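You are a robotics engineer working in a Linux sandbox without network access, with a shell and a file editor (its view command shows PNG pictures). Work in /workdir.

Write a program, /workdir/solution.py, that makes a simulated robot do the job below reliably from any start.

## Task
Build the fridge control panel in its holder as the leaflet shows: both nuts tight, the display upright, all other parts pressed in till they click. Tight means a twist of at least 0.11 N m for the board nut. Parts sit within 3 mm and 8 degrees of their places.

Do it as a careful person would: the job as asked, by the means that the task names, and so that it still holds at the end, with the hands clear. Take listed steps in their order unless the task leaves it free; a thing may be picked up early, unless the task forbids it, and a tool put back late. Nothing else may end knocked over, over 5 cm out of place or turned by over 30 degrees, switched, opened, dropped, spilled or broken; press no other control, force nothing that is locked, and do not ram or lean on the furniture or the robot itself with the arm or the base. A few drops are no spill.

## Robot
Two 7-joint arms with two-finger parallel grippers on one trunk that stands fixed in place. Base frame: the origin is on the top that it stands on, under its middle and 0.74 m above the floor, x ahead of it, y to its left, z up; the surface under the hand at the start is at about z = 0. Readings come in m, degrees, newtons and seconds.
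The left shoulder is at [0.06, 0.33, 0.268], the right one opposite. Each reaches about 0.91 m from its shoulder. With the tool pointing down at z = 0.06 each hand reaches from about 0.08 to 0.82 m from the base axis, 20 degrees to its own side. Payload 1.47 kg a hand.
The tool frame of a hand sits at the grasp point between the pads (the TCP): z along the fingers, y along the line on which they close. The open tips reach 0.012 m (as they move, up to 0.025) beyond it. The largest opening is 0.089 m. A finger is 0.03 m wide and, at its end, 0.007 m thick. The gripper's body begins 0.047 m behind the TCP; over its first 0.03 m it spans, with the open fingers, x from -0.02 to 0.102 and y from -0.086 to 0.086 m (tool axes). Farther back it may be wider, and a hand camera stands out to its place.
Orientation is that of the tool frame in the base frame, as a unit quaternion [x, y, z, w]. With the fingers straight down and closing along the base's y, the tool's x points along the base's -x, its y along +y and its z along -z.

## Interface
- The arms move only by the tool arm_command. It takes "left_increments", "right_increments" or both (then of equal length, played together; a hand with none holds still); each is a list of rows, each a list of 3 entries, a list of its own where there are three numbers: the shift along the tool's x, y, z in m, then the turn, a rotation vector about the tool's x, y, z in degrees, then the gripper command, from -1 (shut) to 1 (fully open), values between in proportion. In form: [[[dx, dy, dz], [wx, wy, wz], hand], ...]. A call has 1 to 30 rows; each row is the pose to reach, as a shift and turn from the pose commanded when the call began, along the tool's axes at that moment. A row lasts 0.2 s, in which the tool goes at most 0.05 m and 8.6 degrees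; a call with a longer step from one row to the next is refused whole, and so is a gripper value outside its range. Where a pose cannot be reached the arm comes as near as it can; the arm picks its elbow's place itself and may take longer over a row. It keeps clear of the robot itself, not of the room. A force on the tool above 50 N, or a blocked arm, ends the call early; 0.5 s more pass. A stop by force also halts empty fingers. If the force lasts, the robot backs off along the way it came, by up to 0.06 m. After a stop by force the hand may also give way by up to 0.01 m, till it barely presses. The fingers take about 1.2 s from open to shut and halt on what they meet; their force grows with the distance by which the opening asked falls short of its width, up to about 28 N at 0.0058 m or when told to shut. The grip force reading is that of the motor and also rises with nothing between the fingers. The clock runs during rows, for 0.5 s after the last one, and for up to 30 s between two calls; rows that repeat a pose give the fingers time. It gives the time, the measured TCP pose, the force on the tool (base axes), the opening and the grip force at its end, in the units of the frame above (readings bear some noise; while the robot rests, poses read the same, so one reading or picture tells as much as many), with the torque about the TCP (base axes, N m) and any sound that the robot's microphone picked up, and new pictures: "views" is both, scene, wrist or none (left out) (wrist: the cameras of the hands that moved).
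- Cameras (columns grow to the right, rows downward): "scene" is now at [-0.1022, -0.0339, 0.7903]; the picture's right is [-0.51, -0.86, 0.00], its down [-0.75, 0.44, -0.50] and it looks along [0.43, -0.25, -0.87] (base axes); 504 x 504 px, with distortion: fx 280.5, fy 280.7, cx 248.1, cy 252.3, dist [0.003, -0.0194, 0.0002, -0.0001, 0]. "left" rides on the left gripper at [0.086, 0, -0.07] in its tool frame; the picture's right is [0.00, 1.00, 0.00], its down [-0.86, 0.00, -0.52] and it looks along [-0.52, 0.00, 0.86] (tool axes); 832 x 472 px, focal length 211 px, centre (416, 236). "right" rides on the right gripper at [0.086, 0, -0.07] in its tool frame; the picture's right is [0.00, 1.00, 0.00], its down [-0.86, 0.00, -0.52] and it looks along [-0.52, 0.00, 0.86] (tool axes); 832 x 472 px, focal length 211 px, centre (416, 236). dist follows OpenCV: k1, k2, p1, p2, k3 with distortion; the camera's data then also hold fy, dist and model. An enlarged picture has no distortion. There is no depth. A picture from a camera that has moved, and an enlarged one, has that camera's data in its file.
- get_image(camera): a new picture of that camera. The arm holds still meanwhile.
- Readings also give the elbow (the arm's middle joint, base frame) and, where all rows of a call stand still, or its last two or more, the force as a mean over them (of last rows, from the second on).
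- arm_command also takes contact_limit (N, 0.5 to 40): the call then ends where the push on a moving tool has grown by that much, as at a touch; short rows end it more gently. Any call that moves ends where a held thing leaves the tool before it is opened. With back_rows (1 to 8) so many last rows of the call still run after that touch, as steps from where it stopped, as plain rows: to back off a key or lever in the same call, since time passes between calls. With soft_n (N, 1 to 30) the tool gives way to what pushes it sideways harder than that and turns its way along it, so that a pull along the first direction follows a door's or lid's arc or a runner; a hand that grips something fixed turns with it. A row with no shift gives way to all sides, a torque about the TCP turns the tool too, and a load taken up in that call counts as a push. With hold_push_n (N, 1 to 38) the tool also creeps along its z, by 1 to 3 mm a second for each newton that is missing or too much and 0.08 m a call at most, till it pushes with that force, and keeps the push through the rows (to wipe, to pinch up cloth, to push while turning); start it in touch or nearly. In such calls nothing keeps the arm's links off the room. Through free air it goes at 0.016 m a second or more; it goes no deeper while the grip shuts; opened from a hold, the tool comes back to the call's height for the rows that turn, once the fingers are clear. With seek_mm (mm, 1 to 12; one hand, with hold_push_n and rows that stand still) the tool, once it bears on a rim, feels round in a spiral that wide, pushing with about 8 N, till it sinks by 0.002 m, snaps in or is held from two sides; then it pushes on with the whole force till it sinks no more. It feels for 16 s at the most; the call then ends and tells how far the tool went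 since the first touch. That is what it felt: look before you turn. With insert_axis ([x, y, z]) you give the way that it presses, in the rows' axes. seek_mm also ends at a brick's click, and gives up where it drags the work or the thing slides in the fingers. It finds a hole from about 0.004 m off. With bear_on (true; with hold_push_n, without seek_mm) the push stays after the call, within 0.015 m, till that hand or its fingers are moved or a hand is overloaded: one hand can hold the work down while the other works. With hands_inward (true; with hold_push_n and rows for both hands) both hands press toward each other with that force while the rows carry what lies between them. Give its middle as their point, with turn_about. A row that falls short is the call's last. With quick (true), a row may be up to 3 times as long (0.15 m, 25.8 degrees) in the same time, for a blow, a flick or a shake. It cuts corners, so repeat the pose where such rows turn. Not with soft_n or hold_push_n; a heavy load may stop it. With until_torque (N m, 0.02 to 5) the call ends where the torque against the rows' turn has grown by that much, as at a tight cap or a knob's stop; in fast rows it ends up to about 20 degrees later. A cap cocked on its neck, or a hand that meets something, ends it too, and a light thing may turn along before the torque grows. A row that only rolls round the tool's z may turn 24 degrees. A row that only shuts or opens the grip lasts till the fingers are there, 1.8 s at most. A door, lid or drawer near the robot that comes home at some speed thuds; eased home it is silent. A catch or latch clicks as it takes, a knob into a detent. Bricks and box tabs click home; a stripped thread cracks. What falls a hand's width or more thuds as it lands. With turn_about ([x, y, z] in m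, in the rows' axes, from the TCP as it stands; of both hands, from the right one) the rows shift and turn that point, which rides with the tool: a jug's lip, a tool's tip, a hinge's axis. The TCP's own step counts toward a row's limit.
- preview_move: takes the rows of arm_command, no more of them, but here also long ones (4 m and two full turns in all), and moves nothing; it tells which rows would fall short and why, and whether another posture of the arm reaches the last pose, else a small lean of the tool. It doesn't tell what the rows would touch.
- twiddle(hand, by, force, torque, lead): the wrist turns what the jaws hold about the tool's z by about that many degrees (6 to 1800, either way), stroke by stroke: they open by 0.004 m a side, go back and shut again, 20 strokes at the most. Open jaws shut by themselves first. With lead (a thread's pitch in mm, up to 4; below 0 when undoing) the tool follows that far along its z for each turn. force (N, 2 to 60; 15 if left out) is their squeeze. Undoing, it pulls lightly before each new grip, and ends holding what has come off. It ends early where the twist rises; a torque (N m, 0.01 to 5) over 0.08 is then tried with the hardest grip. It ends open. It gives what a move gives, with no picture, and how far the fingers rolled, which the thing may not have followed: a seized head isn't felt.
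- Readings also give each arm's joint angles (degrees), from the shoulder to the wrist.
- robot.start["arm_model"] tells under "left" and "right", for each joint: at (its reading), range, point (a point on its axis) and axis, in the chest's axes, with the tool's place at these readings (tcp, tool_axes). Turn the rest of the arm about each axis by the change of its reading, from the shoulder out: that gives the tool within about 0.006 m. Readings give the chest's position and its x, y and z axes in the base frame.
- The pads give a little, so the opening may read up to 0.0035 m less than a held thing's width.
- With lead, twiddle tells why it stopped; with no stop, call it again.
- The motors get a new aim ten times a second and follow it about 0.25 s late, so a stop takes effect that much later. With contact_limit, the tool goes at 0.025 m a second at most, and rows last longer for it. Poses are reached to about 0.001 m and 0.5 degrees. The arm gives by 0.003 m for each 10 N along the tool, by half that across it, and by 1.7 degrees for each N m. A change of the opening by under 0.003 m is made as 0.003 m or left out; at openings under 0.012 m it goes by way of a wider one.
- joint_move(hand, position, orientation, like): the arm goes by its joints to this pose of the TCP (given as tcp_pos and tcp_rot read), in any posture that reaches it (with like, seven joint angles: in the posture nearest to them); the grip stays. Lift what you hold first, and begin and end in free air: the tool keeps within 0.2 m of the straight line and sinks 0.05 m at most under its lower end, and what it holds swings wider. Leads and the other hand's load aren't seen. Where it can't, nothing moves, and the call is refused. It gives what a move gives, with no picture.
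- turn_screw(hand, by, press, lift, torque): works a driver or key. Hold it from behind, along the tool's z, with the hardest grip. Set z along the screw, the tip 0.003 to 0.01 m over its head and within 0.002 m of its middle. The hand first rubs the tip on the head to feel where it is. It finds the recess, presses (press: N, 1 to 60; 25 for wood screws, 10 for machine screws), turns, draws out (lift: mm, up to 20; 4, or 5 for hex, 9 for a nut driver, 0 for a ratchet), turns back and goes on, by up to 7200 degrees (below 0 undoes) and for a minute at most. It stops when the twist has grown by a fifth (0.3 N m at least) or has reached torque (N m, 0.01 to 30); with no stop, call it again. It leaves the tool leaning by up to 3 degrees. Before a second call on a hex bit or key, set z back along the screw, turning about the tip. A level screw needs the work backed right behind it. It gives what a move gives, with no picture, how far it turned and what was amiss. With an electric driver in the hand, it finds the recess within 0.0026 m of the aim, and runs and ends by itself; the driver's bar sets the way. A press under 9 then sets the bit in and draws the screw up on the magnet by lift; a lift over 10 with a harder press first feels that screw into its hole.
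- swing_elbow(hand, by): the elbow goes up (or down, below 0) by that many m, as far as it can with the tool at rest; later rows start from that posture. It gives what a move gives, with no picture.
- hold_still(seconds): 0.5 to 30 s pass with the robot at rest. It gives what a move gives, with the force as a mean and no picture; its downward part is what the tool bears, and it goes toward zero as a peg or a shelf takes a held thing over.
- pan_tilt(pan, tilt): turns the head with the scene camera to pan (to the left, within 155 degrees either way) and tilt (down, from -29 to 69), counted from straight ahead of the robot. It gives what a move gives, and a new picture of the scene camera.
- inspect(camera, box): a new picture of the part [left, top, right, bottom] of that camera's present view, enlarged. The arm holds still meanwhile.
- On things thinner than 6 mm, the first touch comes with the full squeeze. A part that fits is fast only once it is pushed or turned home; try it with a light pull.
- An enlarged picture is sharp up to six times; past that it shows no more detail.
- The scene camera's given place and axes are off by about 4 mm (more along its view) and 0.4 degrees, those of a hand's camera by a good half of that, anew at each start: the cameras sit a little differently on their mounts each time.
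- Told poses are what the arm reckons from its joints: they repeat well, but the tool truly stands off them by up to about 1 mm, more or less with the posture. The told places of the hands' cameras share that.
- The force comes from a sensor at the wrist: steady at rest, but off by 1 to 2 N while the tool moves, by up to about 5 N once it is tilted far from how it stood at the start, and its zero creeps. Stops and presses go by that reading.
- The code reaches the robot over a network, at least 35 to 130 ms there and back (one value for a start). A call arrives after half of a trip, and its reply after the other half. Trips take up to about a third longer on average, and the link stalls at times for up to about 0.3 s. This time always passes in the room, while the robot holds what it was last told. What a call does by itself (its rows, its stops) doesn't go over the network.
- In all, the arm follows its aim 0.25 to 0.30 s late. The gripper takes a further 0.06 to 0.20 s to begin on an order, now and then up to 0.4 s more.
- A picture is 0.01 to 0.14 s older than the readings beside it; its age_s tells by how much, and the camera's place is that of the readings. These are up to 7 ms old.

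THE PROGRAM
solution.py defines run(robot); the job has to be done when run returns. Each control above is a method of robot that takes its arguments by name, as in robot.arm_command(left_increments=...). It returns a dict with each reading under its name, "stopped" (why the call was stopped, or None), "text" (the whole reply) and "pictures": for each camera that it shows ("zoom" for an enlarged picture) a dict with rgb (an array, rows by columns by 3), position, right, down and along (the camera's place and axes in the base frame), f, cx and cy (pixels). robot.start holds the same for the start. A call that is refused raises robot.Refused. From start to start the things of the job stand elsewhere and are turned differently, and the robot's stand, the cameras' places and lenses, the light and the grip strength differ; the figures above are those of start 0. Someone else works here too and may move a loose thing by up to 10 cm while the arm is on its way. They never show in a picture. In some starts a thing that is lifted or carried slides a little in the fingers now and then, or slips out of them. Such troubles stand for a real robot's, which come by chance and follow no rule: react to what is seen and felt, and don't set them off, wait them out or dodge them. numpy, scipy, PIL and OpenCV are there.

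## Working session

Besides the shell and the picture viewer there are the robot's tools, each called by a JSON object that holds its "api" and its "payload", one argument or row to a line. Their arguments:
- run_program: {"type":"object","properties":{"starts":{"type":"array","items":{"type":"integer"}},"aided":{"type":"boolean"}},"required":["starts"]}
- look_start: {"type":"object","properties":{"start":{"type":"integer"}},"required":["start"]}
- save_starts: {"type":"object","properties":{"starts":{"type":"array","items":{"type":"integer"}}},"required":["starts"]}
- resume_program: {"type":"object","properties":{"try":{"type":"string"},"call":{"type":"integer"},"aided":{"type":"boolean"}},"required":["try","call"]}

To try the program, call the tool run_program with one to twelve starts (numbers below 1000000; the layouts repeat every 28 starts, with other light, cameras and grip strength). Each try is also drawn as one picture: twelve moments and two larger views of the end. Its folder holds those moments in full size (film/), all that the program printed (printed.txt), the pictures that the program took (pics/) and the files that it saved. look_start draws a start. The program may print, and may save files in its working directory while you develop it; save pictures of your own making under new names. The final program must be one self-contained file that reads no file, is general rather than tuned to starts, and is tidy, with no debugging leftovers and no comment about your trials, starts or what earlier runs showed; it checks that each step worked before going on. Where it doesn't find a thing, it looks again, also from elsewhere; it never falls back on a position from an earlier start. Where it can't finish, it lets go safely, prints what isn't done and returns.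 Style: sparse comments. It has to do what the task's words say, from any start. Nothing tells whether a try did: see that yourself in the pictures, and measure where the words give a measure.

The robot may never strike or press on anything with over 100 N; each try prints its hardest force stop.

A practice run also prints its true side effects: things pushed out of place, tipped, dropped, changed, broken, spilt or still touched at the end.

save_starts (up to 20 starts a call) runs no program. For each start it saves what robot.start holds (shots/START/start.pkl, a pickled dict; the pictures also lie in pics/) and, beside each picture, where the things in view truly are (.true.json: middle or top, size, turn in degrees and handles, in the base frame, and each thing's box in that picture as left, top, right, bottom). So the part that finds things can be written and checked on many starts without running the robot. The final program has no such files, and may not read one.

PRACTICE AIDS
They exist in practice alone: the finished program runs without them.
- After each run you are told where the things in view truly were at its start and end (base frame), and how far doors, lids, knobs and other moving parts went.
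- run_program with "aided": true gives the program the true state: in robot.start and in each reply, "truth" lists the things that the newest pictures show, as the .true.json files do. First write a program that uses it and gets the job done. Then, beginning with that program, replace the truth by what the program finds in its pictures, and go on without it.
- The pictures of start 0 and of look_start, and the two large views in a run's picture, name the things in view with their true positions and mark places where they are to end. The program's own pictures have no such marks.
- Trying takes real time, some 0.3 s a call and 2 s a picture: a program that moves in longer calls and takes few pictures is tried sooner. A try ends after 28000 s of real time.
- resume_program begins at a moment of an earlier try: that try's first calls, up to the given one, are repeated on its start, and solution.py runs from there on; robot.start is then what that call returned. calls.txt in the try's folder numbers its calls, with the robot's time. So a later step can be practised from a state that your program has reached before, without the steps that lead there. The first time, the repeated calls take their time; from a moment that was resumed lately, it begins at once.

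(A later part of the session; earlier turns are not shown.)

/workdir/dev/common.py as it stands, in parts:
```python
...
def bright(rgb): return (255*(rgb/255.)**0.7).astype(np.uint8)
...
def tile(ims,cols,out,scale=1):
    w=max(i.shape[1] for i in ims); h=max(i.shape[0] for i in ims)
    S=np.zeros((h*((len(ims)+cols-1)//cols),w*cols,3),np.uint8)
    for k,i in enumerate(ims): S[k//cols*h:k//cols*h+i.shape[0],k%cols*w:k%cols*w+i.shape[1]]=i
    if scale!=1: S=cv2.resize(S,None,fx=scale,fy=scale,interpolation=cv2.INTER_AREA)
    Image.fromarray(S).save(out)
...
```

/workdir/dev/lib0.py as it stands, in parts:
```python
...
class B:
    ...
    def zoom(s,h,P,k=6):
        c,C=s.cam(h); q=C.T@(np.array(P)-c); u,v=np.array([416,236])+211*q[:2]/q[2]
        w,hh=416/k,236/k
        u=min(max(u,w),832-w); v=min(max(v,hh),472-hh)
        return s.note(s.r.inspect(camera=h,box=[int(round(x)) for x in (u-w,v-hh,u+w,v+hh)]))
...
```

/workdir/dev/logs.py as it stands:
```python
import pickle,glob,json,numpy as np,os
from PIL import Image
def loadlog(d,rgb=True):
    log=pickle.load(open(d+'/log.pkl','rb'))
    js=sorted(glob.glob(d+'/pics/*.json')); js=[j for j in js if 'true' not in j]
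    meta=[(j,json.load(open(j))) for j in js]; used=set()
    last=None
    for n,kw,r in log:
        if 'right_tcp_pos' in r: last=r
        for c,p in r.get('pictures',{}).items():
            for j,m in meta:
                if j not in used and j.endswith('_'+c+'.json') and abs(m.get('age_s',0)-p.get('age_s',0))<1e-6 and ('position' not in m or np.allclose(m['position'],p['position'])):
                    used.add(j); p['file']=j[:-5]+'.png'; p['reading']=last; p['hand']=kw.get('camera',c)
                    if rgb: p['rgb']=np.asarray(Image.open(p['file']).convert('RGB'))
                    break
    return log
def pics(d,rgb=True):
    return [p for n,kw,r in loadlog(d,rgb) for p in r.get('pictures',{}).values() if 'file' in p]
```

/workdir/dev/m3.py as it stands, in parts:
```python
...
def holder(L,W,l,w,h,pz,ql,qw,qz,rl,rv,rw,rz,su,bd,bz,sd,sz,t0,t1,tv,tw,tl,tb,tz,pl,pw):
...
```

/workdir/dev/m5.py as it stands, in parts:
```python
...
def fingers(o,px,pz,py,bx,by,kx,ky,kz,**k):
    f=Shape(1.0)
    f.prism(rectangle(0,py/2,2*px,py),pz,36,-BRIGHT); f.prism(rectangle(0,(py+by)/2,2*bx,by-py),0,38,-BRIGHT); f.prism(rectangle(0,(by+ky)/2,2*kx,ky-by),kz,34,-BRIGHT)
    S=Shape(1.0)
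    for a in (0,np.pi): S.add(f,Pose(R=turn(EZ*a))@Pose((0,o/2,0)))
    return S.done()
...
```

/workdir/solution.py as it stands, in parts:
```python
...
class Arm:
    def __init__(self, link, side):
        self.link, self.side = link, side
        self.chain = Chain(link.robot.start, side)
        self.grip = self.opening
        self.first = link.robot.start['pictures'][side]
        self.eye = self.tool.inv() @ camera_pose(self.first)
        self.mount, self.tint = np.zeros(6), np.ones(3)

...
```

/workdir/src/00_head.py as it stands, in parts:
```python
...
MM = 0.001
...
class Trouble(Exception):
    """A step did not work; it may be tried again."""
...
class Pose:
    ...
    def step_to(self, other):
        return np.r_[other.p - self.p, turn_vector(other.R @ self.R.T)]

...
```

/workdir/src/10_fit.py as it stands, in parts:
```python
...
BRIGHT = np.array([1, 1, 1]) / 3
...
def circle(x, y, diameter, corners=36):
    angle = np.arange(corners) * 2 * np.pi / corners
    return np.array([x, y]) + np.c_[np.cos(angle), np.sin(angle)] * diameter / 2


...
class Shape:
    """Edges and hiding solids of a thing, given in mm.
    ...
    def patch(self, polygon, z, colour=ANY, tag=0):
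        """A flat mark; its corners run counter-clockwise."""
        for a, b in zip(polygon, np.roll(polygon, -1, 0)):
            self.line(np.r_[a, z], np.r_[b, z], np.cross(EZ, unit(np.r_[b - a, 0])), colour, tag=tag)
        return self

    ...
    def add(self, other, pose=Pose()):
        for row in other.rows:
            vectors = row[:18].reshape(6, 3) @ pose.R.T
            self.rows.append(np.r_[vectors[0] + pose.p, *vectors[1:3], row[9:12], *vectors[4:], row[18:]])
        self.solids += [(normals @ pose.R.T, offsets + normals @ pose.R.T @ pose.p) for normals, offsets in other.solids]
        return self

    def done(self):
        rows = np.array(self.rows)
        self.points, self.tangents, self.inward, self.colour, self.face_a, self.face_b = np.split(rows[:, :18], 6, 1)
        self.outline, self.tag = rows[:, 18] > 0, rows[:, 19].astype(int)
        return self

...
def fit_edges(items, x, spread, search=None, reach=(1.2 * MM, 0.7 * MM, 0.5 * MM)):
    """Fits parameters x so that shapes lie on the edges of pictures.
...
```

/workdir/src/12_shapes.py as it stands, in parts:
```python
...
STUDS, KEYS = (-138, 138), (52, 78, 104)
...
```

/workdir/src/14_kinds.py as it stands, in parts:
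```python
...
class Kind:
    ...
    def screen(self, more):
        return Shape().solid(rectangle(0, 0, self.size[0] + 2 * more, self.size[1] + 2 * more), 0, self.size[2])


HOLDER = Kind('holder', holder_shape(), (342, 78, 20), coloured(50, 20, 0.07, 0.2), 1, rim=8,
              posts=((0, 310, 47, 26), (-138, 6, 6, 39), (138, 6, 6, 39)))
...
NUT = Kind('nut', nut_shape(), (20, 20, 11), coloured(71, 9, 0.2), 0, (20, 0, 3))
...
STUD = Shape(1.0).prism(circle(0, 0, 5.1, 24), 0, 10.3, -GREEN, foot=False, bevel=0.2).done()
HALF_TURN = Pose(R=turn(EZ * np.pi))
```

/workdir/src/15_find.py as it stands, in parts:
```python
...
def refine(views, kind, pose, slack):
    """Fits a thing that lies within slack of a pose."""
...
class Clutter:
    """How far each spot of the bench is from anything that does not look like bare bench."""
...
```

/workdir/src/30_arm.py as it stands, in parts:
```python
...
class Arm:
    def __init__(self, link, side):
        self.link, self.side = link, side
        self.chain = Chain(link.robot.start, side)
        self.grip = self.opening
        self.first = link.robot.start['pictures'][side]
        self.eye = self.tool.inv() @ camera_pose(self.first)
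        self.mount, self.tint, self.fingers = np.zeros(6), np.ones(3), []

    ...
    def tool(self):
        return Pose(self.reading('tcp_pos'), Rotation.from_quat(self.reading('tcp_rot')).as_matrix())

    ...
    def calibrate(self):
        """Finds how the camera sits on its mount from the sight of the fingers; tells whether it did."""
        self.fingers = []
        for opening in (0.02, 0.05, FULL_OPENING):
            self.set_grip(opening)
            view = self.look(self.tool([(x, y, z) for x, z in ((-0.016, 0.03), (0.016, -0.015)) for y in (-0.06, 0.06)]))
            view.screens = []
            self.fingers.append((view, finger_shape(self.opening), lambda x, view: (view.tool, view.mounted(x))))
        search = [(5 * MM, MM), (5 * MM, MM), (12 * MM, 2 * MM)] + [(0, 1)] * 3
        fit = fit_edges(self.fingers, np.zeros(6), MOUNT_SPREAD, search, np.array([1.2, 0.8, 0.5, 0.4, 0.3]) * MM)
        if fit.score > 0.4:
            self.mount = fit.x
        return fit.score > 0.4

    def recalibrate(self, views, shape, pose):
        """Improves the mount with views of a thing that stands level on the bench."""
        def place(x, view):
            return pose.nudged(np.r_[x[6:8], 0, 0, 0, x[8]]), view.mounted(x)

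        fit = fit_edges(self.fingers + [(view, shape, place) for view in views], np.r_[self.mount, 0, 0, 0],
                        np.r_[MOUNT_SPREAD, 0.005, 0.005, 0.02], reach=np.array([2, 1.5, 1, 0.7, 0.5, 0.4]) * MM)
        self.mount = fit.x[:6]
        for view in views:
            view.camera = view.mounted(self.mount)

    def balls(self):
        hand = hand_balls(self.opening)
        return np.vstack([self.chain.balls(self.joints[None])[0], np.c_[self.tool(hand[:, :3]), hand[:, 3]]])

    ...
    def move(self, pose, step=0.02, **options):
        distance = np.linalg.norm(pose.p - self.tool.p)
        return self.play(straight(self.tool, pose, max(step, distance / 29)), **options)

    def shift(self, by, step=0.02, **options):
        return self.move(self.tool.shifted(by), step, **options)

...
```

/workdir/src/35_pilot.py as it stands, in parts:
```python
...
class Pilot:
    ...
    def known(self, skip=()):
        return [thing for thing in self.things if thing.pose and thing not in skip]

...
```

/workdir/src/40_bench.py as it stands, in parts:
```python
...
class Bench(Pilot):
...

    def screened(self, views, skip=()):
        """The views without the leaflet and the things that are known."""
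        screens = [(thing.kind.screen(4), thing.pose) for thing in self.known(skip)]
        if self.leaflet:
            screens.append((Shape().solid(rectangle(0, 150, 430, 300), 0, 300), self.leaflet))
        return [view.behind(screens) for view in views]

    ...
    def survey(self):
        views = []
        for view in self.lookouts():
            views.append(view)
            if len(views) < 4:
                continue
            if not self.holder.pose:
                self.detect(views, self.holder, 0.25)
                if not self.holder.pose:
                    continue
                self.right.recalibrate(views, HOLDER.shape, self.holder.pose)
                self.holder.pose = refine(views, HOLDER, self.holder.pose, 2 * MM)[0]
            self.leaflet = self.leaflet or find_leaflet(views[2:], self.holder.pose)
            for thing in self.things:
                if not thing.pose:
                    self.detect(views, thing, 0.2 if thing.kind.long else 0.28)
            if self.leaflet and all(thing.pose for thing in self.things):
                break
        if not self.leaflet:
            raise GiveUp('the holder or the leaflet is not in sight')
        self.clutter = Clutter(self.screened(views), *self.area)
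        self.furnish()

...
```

```bash
cd /workdir && cat dev/lib2.py; python - <<'EOF'
import sys; sys.path.insert(0,'dev')
from logs import *
import numpy as np
np.set_printoptions(precision=4,suppress=True,linewidth=200)
log=loadlog('runs/016_start6',rgb=False)
for i,(n,kw,r) in enumerate(log[:60]):
    if n=='arm_command':
        rows=kw['right_increments']; print(i,len(rows),np.array(rows[-1][0])*1e3,np.array(rows[-1][1]).round(2),{k:v for k,v in kw.items() if 'incr' not in k},np.array(r['right_tcp_pos'])*1e3,r['stopped'])
    elif n=='joint_move': print(i,'JM',np.array(kw['position'])*1e3,np.array(r['right_tcp_pos'])*1e3)
print(log[30][2]['text'])
EOF
```

```text
np.set_printoptions(precision=1,suppress=True,linewidth=200)
class X(Pilot):
    def __init__(s,robot,hy):
        for k in MODEL: robot.start.setdefault(k,MODEL[k])
        Pilot.__init__(s,robot); s.a=s.right; s.T={}; s.hy=hy; s.H=Pose.flat(.315,hy,0,-np.pi/2)
        s.room=[Block.between((-1,-2,-1),(2,2,0)),Block.between((-2,-3,-1),(2,hy-.35,2)),Block.between((-.15,-.035,0),(0.0,.035,.9)),Block.between((.15,hy+.42,0),(1,1,.15)),Block.between((.3,hy+.29,0),(.5,1,.05))]
        s.room.append(Block.between((0,-.3,0),(.05,.7,.297),Pose((.55,hy,0),turn(EY*np.radians(27)))))
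        s.things={'all':[Block.between((0.1,-1,0),(.6,1,.04))]}
        call=s.link.call
        def c(name,**k):
            r=call(name,**k); s.note(r); return r
        s.link.call=c; s.note(robot.start)
        if s.a.reading('gripper_force')>5: s.a.grip=0
    def note(s,r):
        if 'right_tcp_pos' in r: s.last=r
        for t in r.get('truth') or []:
            n=t['name']
            if n=='board nut':
                L=s.T.setdefault('nuts',[]); L[:]=[q for q in L if np.linalg.norm(np.array(q['centre'])-t['centre'])>0.01]+[t]; s.fresh=[u for u in r['truth'] if u['name']==n]
            else: s.T[n]=t
    def say(s,tag):
        r=s.last; h=s.a.side; T=s.a.tool
        extra=[l for l in r['text'].split('\n') if l.split(':')[0] not in r or 'heard' in l]
        extra=[l[:260] for l in extra if 'joints allow' not in l and not l.startswith(('truth','stops so far','hardest','stopped'))]
        print(f"{tag:10s} t{r['time']} uvz{s.H.inv()(T.p)*1e3} lean{np.degrees(T.R[:2,2])} F{r[h+'_contact_force']} M{r[h+'_moment']} o{r[h+'_opening']*1e3:.1f} g{r[h+'_gripper_force']}",(r['stopped'] or '')[:70],' | '.join(extra))
    def tr(s,*names):
        for n in names:
            for t in (s.fresh if n=='nuts' else [s.T[n]]): print('     truth',t['name'],s.H.inv()(t['centre'])*1e3,t.get('yaw'),t.get('tilt'),t.get('foot_top_z'))
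    def exact(s,pose,n=3):
        s.a.move(pose)
        for k in range(n):
            e=s.a.tool.step_to(pose)
            if np.abs(e[:2]).max()<0.00055 and np.abs(e[3:]).max()<0.005: break
            s.a.move(pose)
        return s.a.tool.step_to(pose)
    def shot(s,k=2.0,at=(0,0,.03)):
        q=np.array([[0,1,0],[-.856,0,-.517],[-.517,0,.856]])@(np.array(at)-[.0856,0,-.0715]); u,v=np.array([416,236])+211*q[:2]/q[2]; w,h=416/k,236/k
        u=min(max(u,w),832-w); v=min(max(v,h),472-h)
        return s.link.call('inspect',camera=s.a.side,box=[int(round(x)) for x in (u-w,v-h,u+w,v+h)])
    def down(s,d,limit=4,tag='down',step=.001):
        s.a.shift(-EZ*d,step,contact_limit=limit); s.say(tag)
    def dz(s,d,step=.01): s.a.shift(EZ*d,step)
    def pick(s,c,yaws,w,ztip,extra=.012,dx=0):
        s.a.set_grip(w+extra)
        P=s.go(s.a,[Pose((c[0],c[1],.085),tool_down(np.radians(y)))@Pose((dx,0,0)) for y in yaws]); s.shot(3)
        s.exact(Pose((*P.p[:2],ztip+tip_depth(w)+.022),P.R)); s.shot(3)
        s.down(s.a.tool.p[2]-ztip-tip_depth(w),6,step=.004); s.a.set_grip(0); s.say('grip'); s.shot(3)
        s.dz(.095-s.a.tool.p[2]); s.say('lift'); return P
    def over(s,u,v,yaw,z=.095):
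        P=Pose(s.H((u*MM,v*MM,z)),tool_down(np.radians(yaw)))
        if s.a.tool.p[2]<.09: s.dz(.095-s.a.tool.p[2])
        s.go(s.a,[P]); return P
    def raw(s,rows,**k):
        return s.link.call('arm_command',**{s.a.side+'_increments':[[[0,0,z],[0,0,d],2*g/FULL_OPENING-1] for z,d,g in rows]},**k)
    def press(b,u,v,top,yaw,forces=(10,20,30,37)):
        a=b.a; a.set_grip(0); P=Pose(b.H((u*MM,v*MM,top+tip_depth(0)+.006)),tool_down(np.radians(yaw))); b.exact(P)
        b.down(.012,3,'touch')
        for f in forces:
            r=a.rest(6,hold_push_n=f); b.say(f'push{f}')
            if r.get('heard'): break
        b.dz(.03)
1 3 [0. 0. 0.] [0. 0. 0.] {} [ 314.6 -130.1   98. ] None
2 JM [355.8877 -59.4141 106.2035] [356.6 -59.6 106.3]
3 JM [398.9847  -4.1247  90.2901] [398.9  -4.2  90.2]
5 2 [-16.2217  -0.1624  34.2637] [ 0.05 -0.21  0.2 ] {} [399.2  -3.8  52.4] None
7 6 [-5.0339 -0.0015 10.8931] [0. 0. 0.] {'contact_limit': 4} [398.9  -4.1  40.4] None
9 3 [0. 0. 0.] [0. 0. 0.] {} [398.9  -4.1  40.3] None
11 7 [ 25.0743  -0.0509 -54.5094] [0. 0. 0.] {} [398.9  -3.9 100.4] None
13 JM [315.     -68.1256 103.2901] [315.1 -68.2 103.3]
15 2 [-11.8292   0.0313  25.3898] [ 0.18  0.17 -0.04] {} [315.1 -68.4  74.8] None
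18 1 [-0.9474  0.1011 -0.9831] [-0.12 -0.   -0.19] {} [314.  -67.1  76.3] None
19 1 [-0.4044 -0.9972  0.9288] [-0.33 -0.42  0.34] {} [315.5 -66.6  75.1] None
21 17 [-6.6986 -0.0615 14.5302] [0. 0. 0.] {'contact_limit': 3} [315.5 -66.9  66.9] stopped in row 11 (right hand): the force on the tool changed by as much as was asked; the commanded pose now lies on the row's line, as far along as the tool got
23 3 [0. 0. 0.] [0. 0. 0.] {} [315.5 -66.9  66.9] None
24 4 [ 14.697    0.086  -31.7646] [0. 0. 0.] {} [316.1 -67.4 102.2] None
27 JM [307.2759 -63.5924  94.1267] [307.1 -63.9  94.2]
28 JM [315. -67.  95.] [315.1 -67.3  94.9]
30 3 [0. 0. 0.] [0. 0. 0.] {} [315.3 -67.3  95. ] None
31 1 [-0.3393 -0.3    19.6407] [ 0.   -0.11  0.  ] {} [314.7 -66.3  75.5] None
32 1 [0.3    0.7    0.1414] [0. 0. 0.] {} [314.9 -67.8  75.4] None
33 1 [ 0.0999 -0.8     0.0416] [ 0.   -0.11  0.  ] {} [315.4 -66.8  75.5] None
34 12 [-0.024  0.    12.   ] [0. 0. 0.] {'contact_limit': 3} [314.5 -66.4  70.1] stopped in row 7 (right hand): the force on the tool changed by as much as was asked; the commanded pose now lies on the row's line, as far along as the tool got
35 6 [0. 0. 0.] [0. 0. 0.] {'hold_push_n': 6} [315.7 -65.5  69.3] None
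36 6 [0. 0. 0.] [0. 0. 0.] {'hold_push_n': 12} [316.8 -65.4  68.2] None
37 6 [0. 0. 0.] [0. 0. 0.] {'hold_push_n': 18} [317.5 -65.1  65.9] None
38 4 [ -0.0001  -0.06   -29.9999] [0. 0. 0.] {} [315.  -66.2  87.5] None
40 3 [ -0.12     0.     -19.9996] [0. 0. 0.] {} [315.2 -65.9 108.5] None
41 3 [0. 0. 0.] [0. 0. 0.] {} [315.2 -65.9 108.4] None
42 JM [ 397. -254.   85.] [ 396.8 -254.9   84.9]
44 2 [ 0.4071 -0.831  34.809 ] [-0.11  0.34 -0.11] {} [ 397.5 -253.    50.3] None
45 1 [-0.5033  0.9982  0.2101] [ 0.23 -0.34  0.11] {} [ 397.3 -254.1   49.9] None
47 6 [ 0.0436  0.     21.809 ] [0. 0. 0.] {'contact_limit': 6} [ 397.  -254.1   28.4] None
48 3 [0. 0. 0.] [0. 0. 0.] {} [ 397.  -254.1   28.2] None
50 7 [ -0.1336  -0.0001 -66.7999] [0. 0. 0.] {} [ 396.5 -254.5   95. ] None
51 JM [ 315. -303.   95.] [ 314.7 -303.2   94.8]
53 2 [-0.2008 -0.2324 23.7098] [-0.16 -0.   -0.16] {} [ 314.6 -303.    70.7] None
56 16 [ 0.  0. 15.] [0. 0. 0.] {'contact_limit': 3} [ 315.3 -302.6   61.7] stopped in row 13 (right hand): the force on the tool changed by as much as was asked; the commanded pose now lies on the row's line, as far along as the tool got
58 3 [0. 0. 0.] [ 0  0 48] {} [ 315.8 -302.6   61.7] None
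59 12 [0. 0. 0.] [0 0 0] {'until_torque': 0.06} [ 315.6 -302.7   61.2] None
time: 60.6
left_tcp_pos: [0.3314, 0.3293, 0.4213]
left_tcp_rot: [0.0, 1.0, 0.0, 0.0]
left_contact_force: [-0.1, 0.3, 0.0]
left_mean force: [-0.19, 0.18, -0.05]
left_moment: [-0.05, 0.0, 0.0]
left_opening: 0.0887
left_gripper_force: 0.1
left_joint angles: [30.8, -38.9, -17.4, 116.3, -11.0, 101.1, -165.0]
left_elbow: [-0.0569, 0.4181, 0.5279]
right_tcp_pos: [0.3153, -0.0673, 0.095]
right_tcp_rot: [1.0, 0.0, 0.001, 0.0]
right_contact_force: [0.0, -0.1, 0.2]
right_mean force: [0.01, -0.05, 0.19]
right_moment: [0.0, 0.0, 0.0]
right_opening: 0.0
right_gripper_force: 22.5
right_joint angles: [29.9, -6.8, 16.2, 148.8, 3.0, 37.7, 43.5]
right_elbow: [0.0661, -0.3099, 0.565]
right joints allow a turn about the tool's z of: [130.0, -220.0]
chest position: [-0.0, -0.0002, 0.268]
chest axes: [[1.0, 0.0, 0.0], [0.0, 1.0, 0.0], [0.0, 0.0, 1.0]]
head pan, tilt: [-23.6, 62.3]
```

```bash
cd /workdir && python - <<'EOF'
import re
def sub(f,a,b):
    s=open(f).read(); assert s.count(a)==1,(f,a,s.count(a)); open(f,'w').write(s.replace(a,b))
s=open('src/30_arm.py').read()
i=s.index('    def recalibrate'); j=s.index('    def balls(self)')
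s=s[:i]+s[j:]
s=s.replace("self.mount, self.tint, self.fingers = np.zeros(6), np.ones(3), []","self.mount, self.tint = np.zeros(6), np.ones(3)")
s=s.replace("        self.fingers = []\n","        sights = []\n").replace("self.fingers.append(","sights.append(").replace("fit_edges(self.fingers,","fit_edges(sights,")
s=s.replace('''    def shift(self, by''','''    def settle(self, pose):
        """Goes to a pose as closely as the motors' steps allow."""
        for _ in range(4):
            self.move(pose)
            miss = np.abs(self.tool.step_to(pose))
            if miss[:2].max() < 0.6 * MM and miss[2] < MM and miss[3:].max() < 0.0055:
                return
        if miss[:3].max() > 2 * MM:
            raise Trouble(f'the {self.side} hand does not get to its place')

    def shift(self, by''')
open('src/30_arm.py','w').write(s)
sub('src/40_bench.py','''                self.right.recalibrate(views, HOLDER.shape, self.holder.pose)
                self.holder.pose = refine(views, HOLDER, self.holder.pose, 2 * MM)[0]
''','')
sub('src/40_bench.py','''    def screened(self, views, skip=()):''','''    def screened(self, views, margin=4):''')
sub('src/40_bench.py','''[(thing.kind.screen(4), thing.pose) for thing in self.known(skip)]''','''[(thing.kind.screen(margin), thing.pose) for thing in self.known()]''')
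sub('src/40_bench.py','''Clutter(self.screened(views), *self.area)''','''Clutter(self.screened(views, 8), *self.area)''')
sub('src/14_kinds.py','''self.size[1] + 2 * more), 0, self.size[2])''','''self.size[1] + 2 * more), -1, self.size[2] + more / 2)''')
sub('src/14_kinds.py','''HALF_TURN =''','''STEM = Shape(1.0).patch(circle(0, 0, 5, 24), 0, BRIGHT).done()
NUT_PAIR = Shape(1.0).add(NUT.shape, Pose((STUDS[0] * MM, 0, 28.5 * MM))).add(NUT.shape, Pose((STUDS[1] * MM, 0, 28.5 * MM))).done()
HALF_TURN =''')
EOF
rm -f /tmp/s.png; python - <<'EOF'
import sys; sys.path.insert(0,'/workdir/dev')
from common import *
fs=sorted(glob.glob('/workdir/runs/016_start6/pics/*zoom.png'))
print([os.path.basename(f)[:3] for f in fs])
sel=[f for f in fs if 236<=int(os.path.basename(f)[:3])<=256][:6]+[f for f in fs if 94<=int(os.path.basename(f)[:3])<=100][:3]
tile([bright(np.asarray(Image.open(f).convert('RGB'))) for f in sel],3,'/tmp/s.png',.6)
EOF
```

```text
['036', '040', '043', '045', '047', '050', '052', '054', '055', '058', '061', '064', '065', '069', '081', '086', '089', '093', '097', '099', '100', '102', '134', '140', '143', '147', '150', '154', '157', '161', '163', '171', '173', '179', '181', '186', '188', '195', '200', '203', '209', '212', '213', '215', '217', '219', '221', '226', '230', '232', '235', '241', '245', '246', '248', '250', '252', '256']
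```

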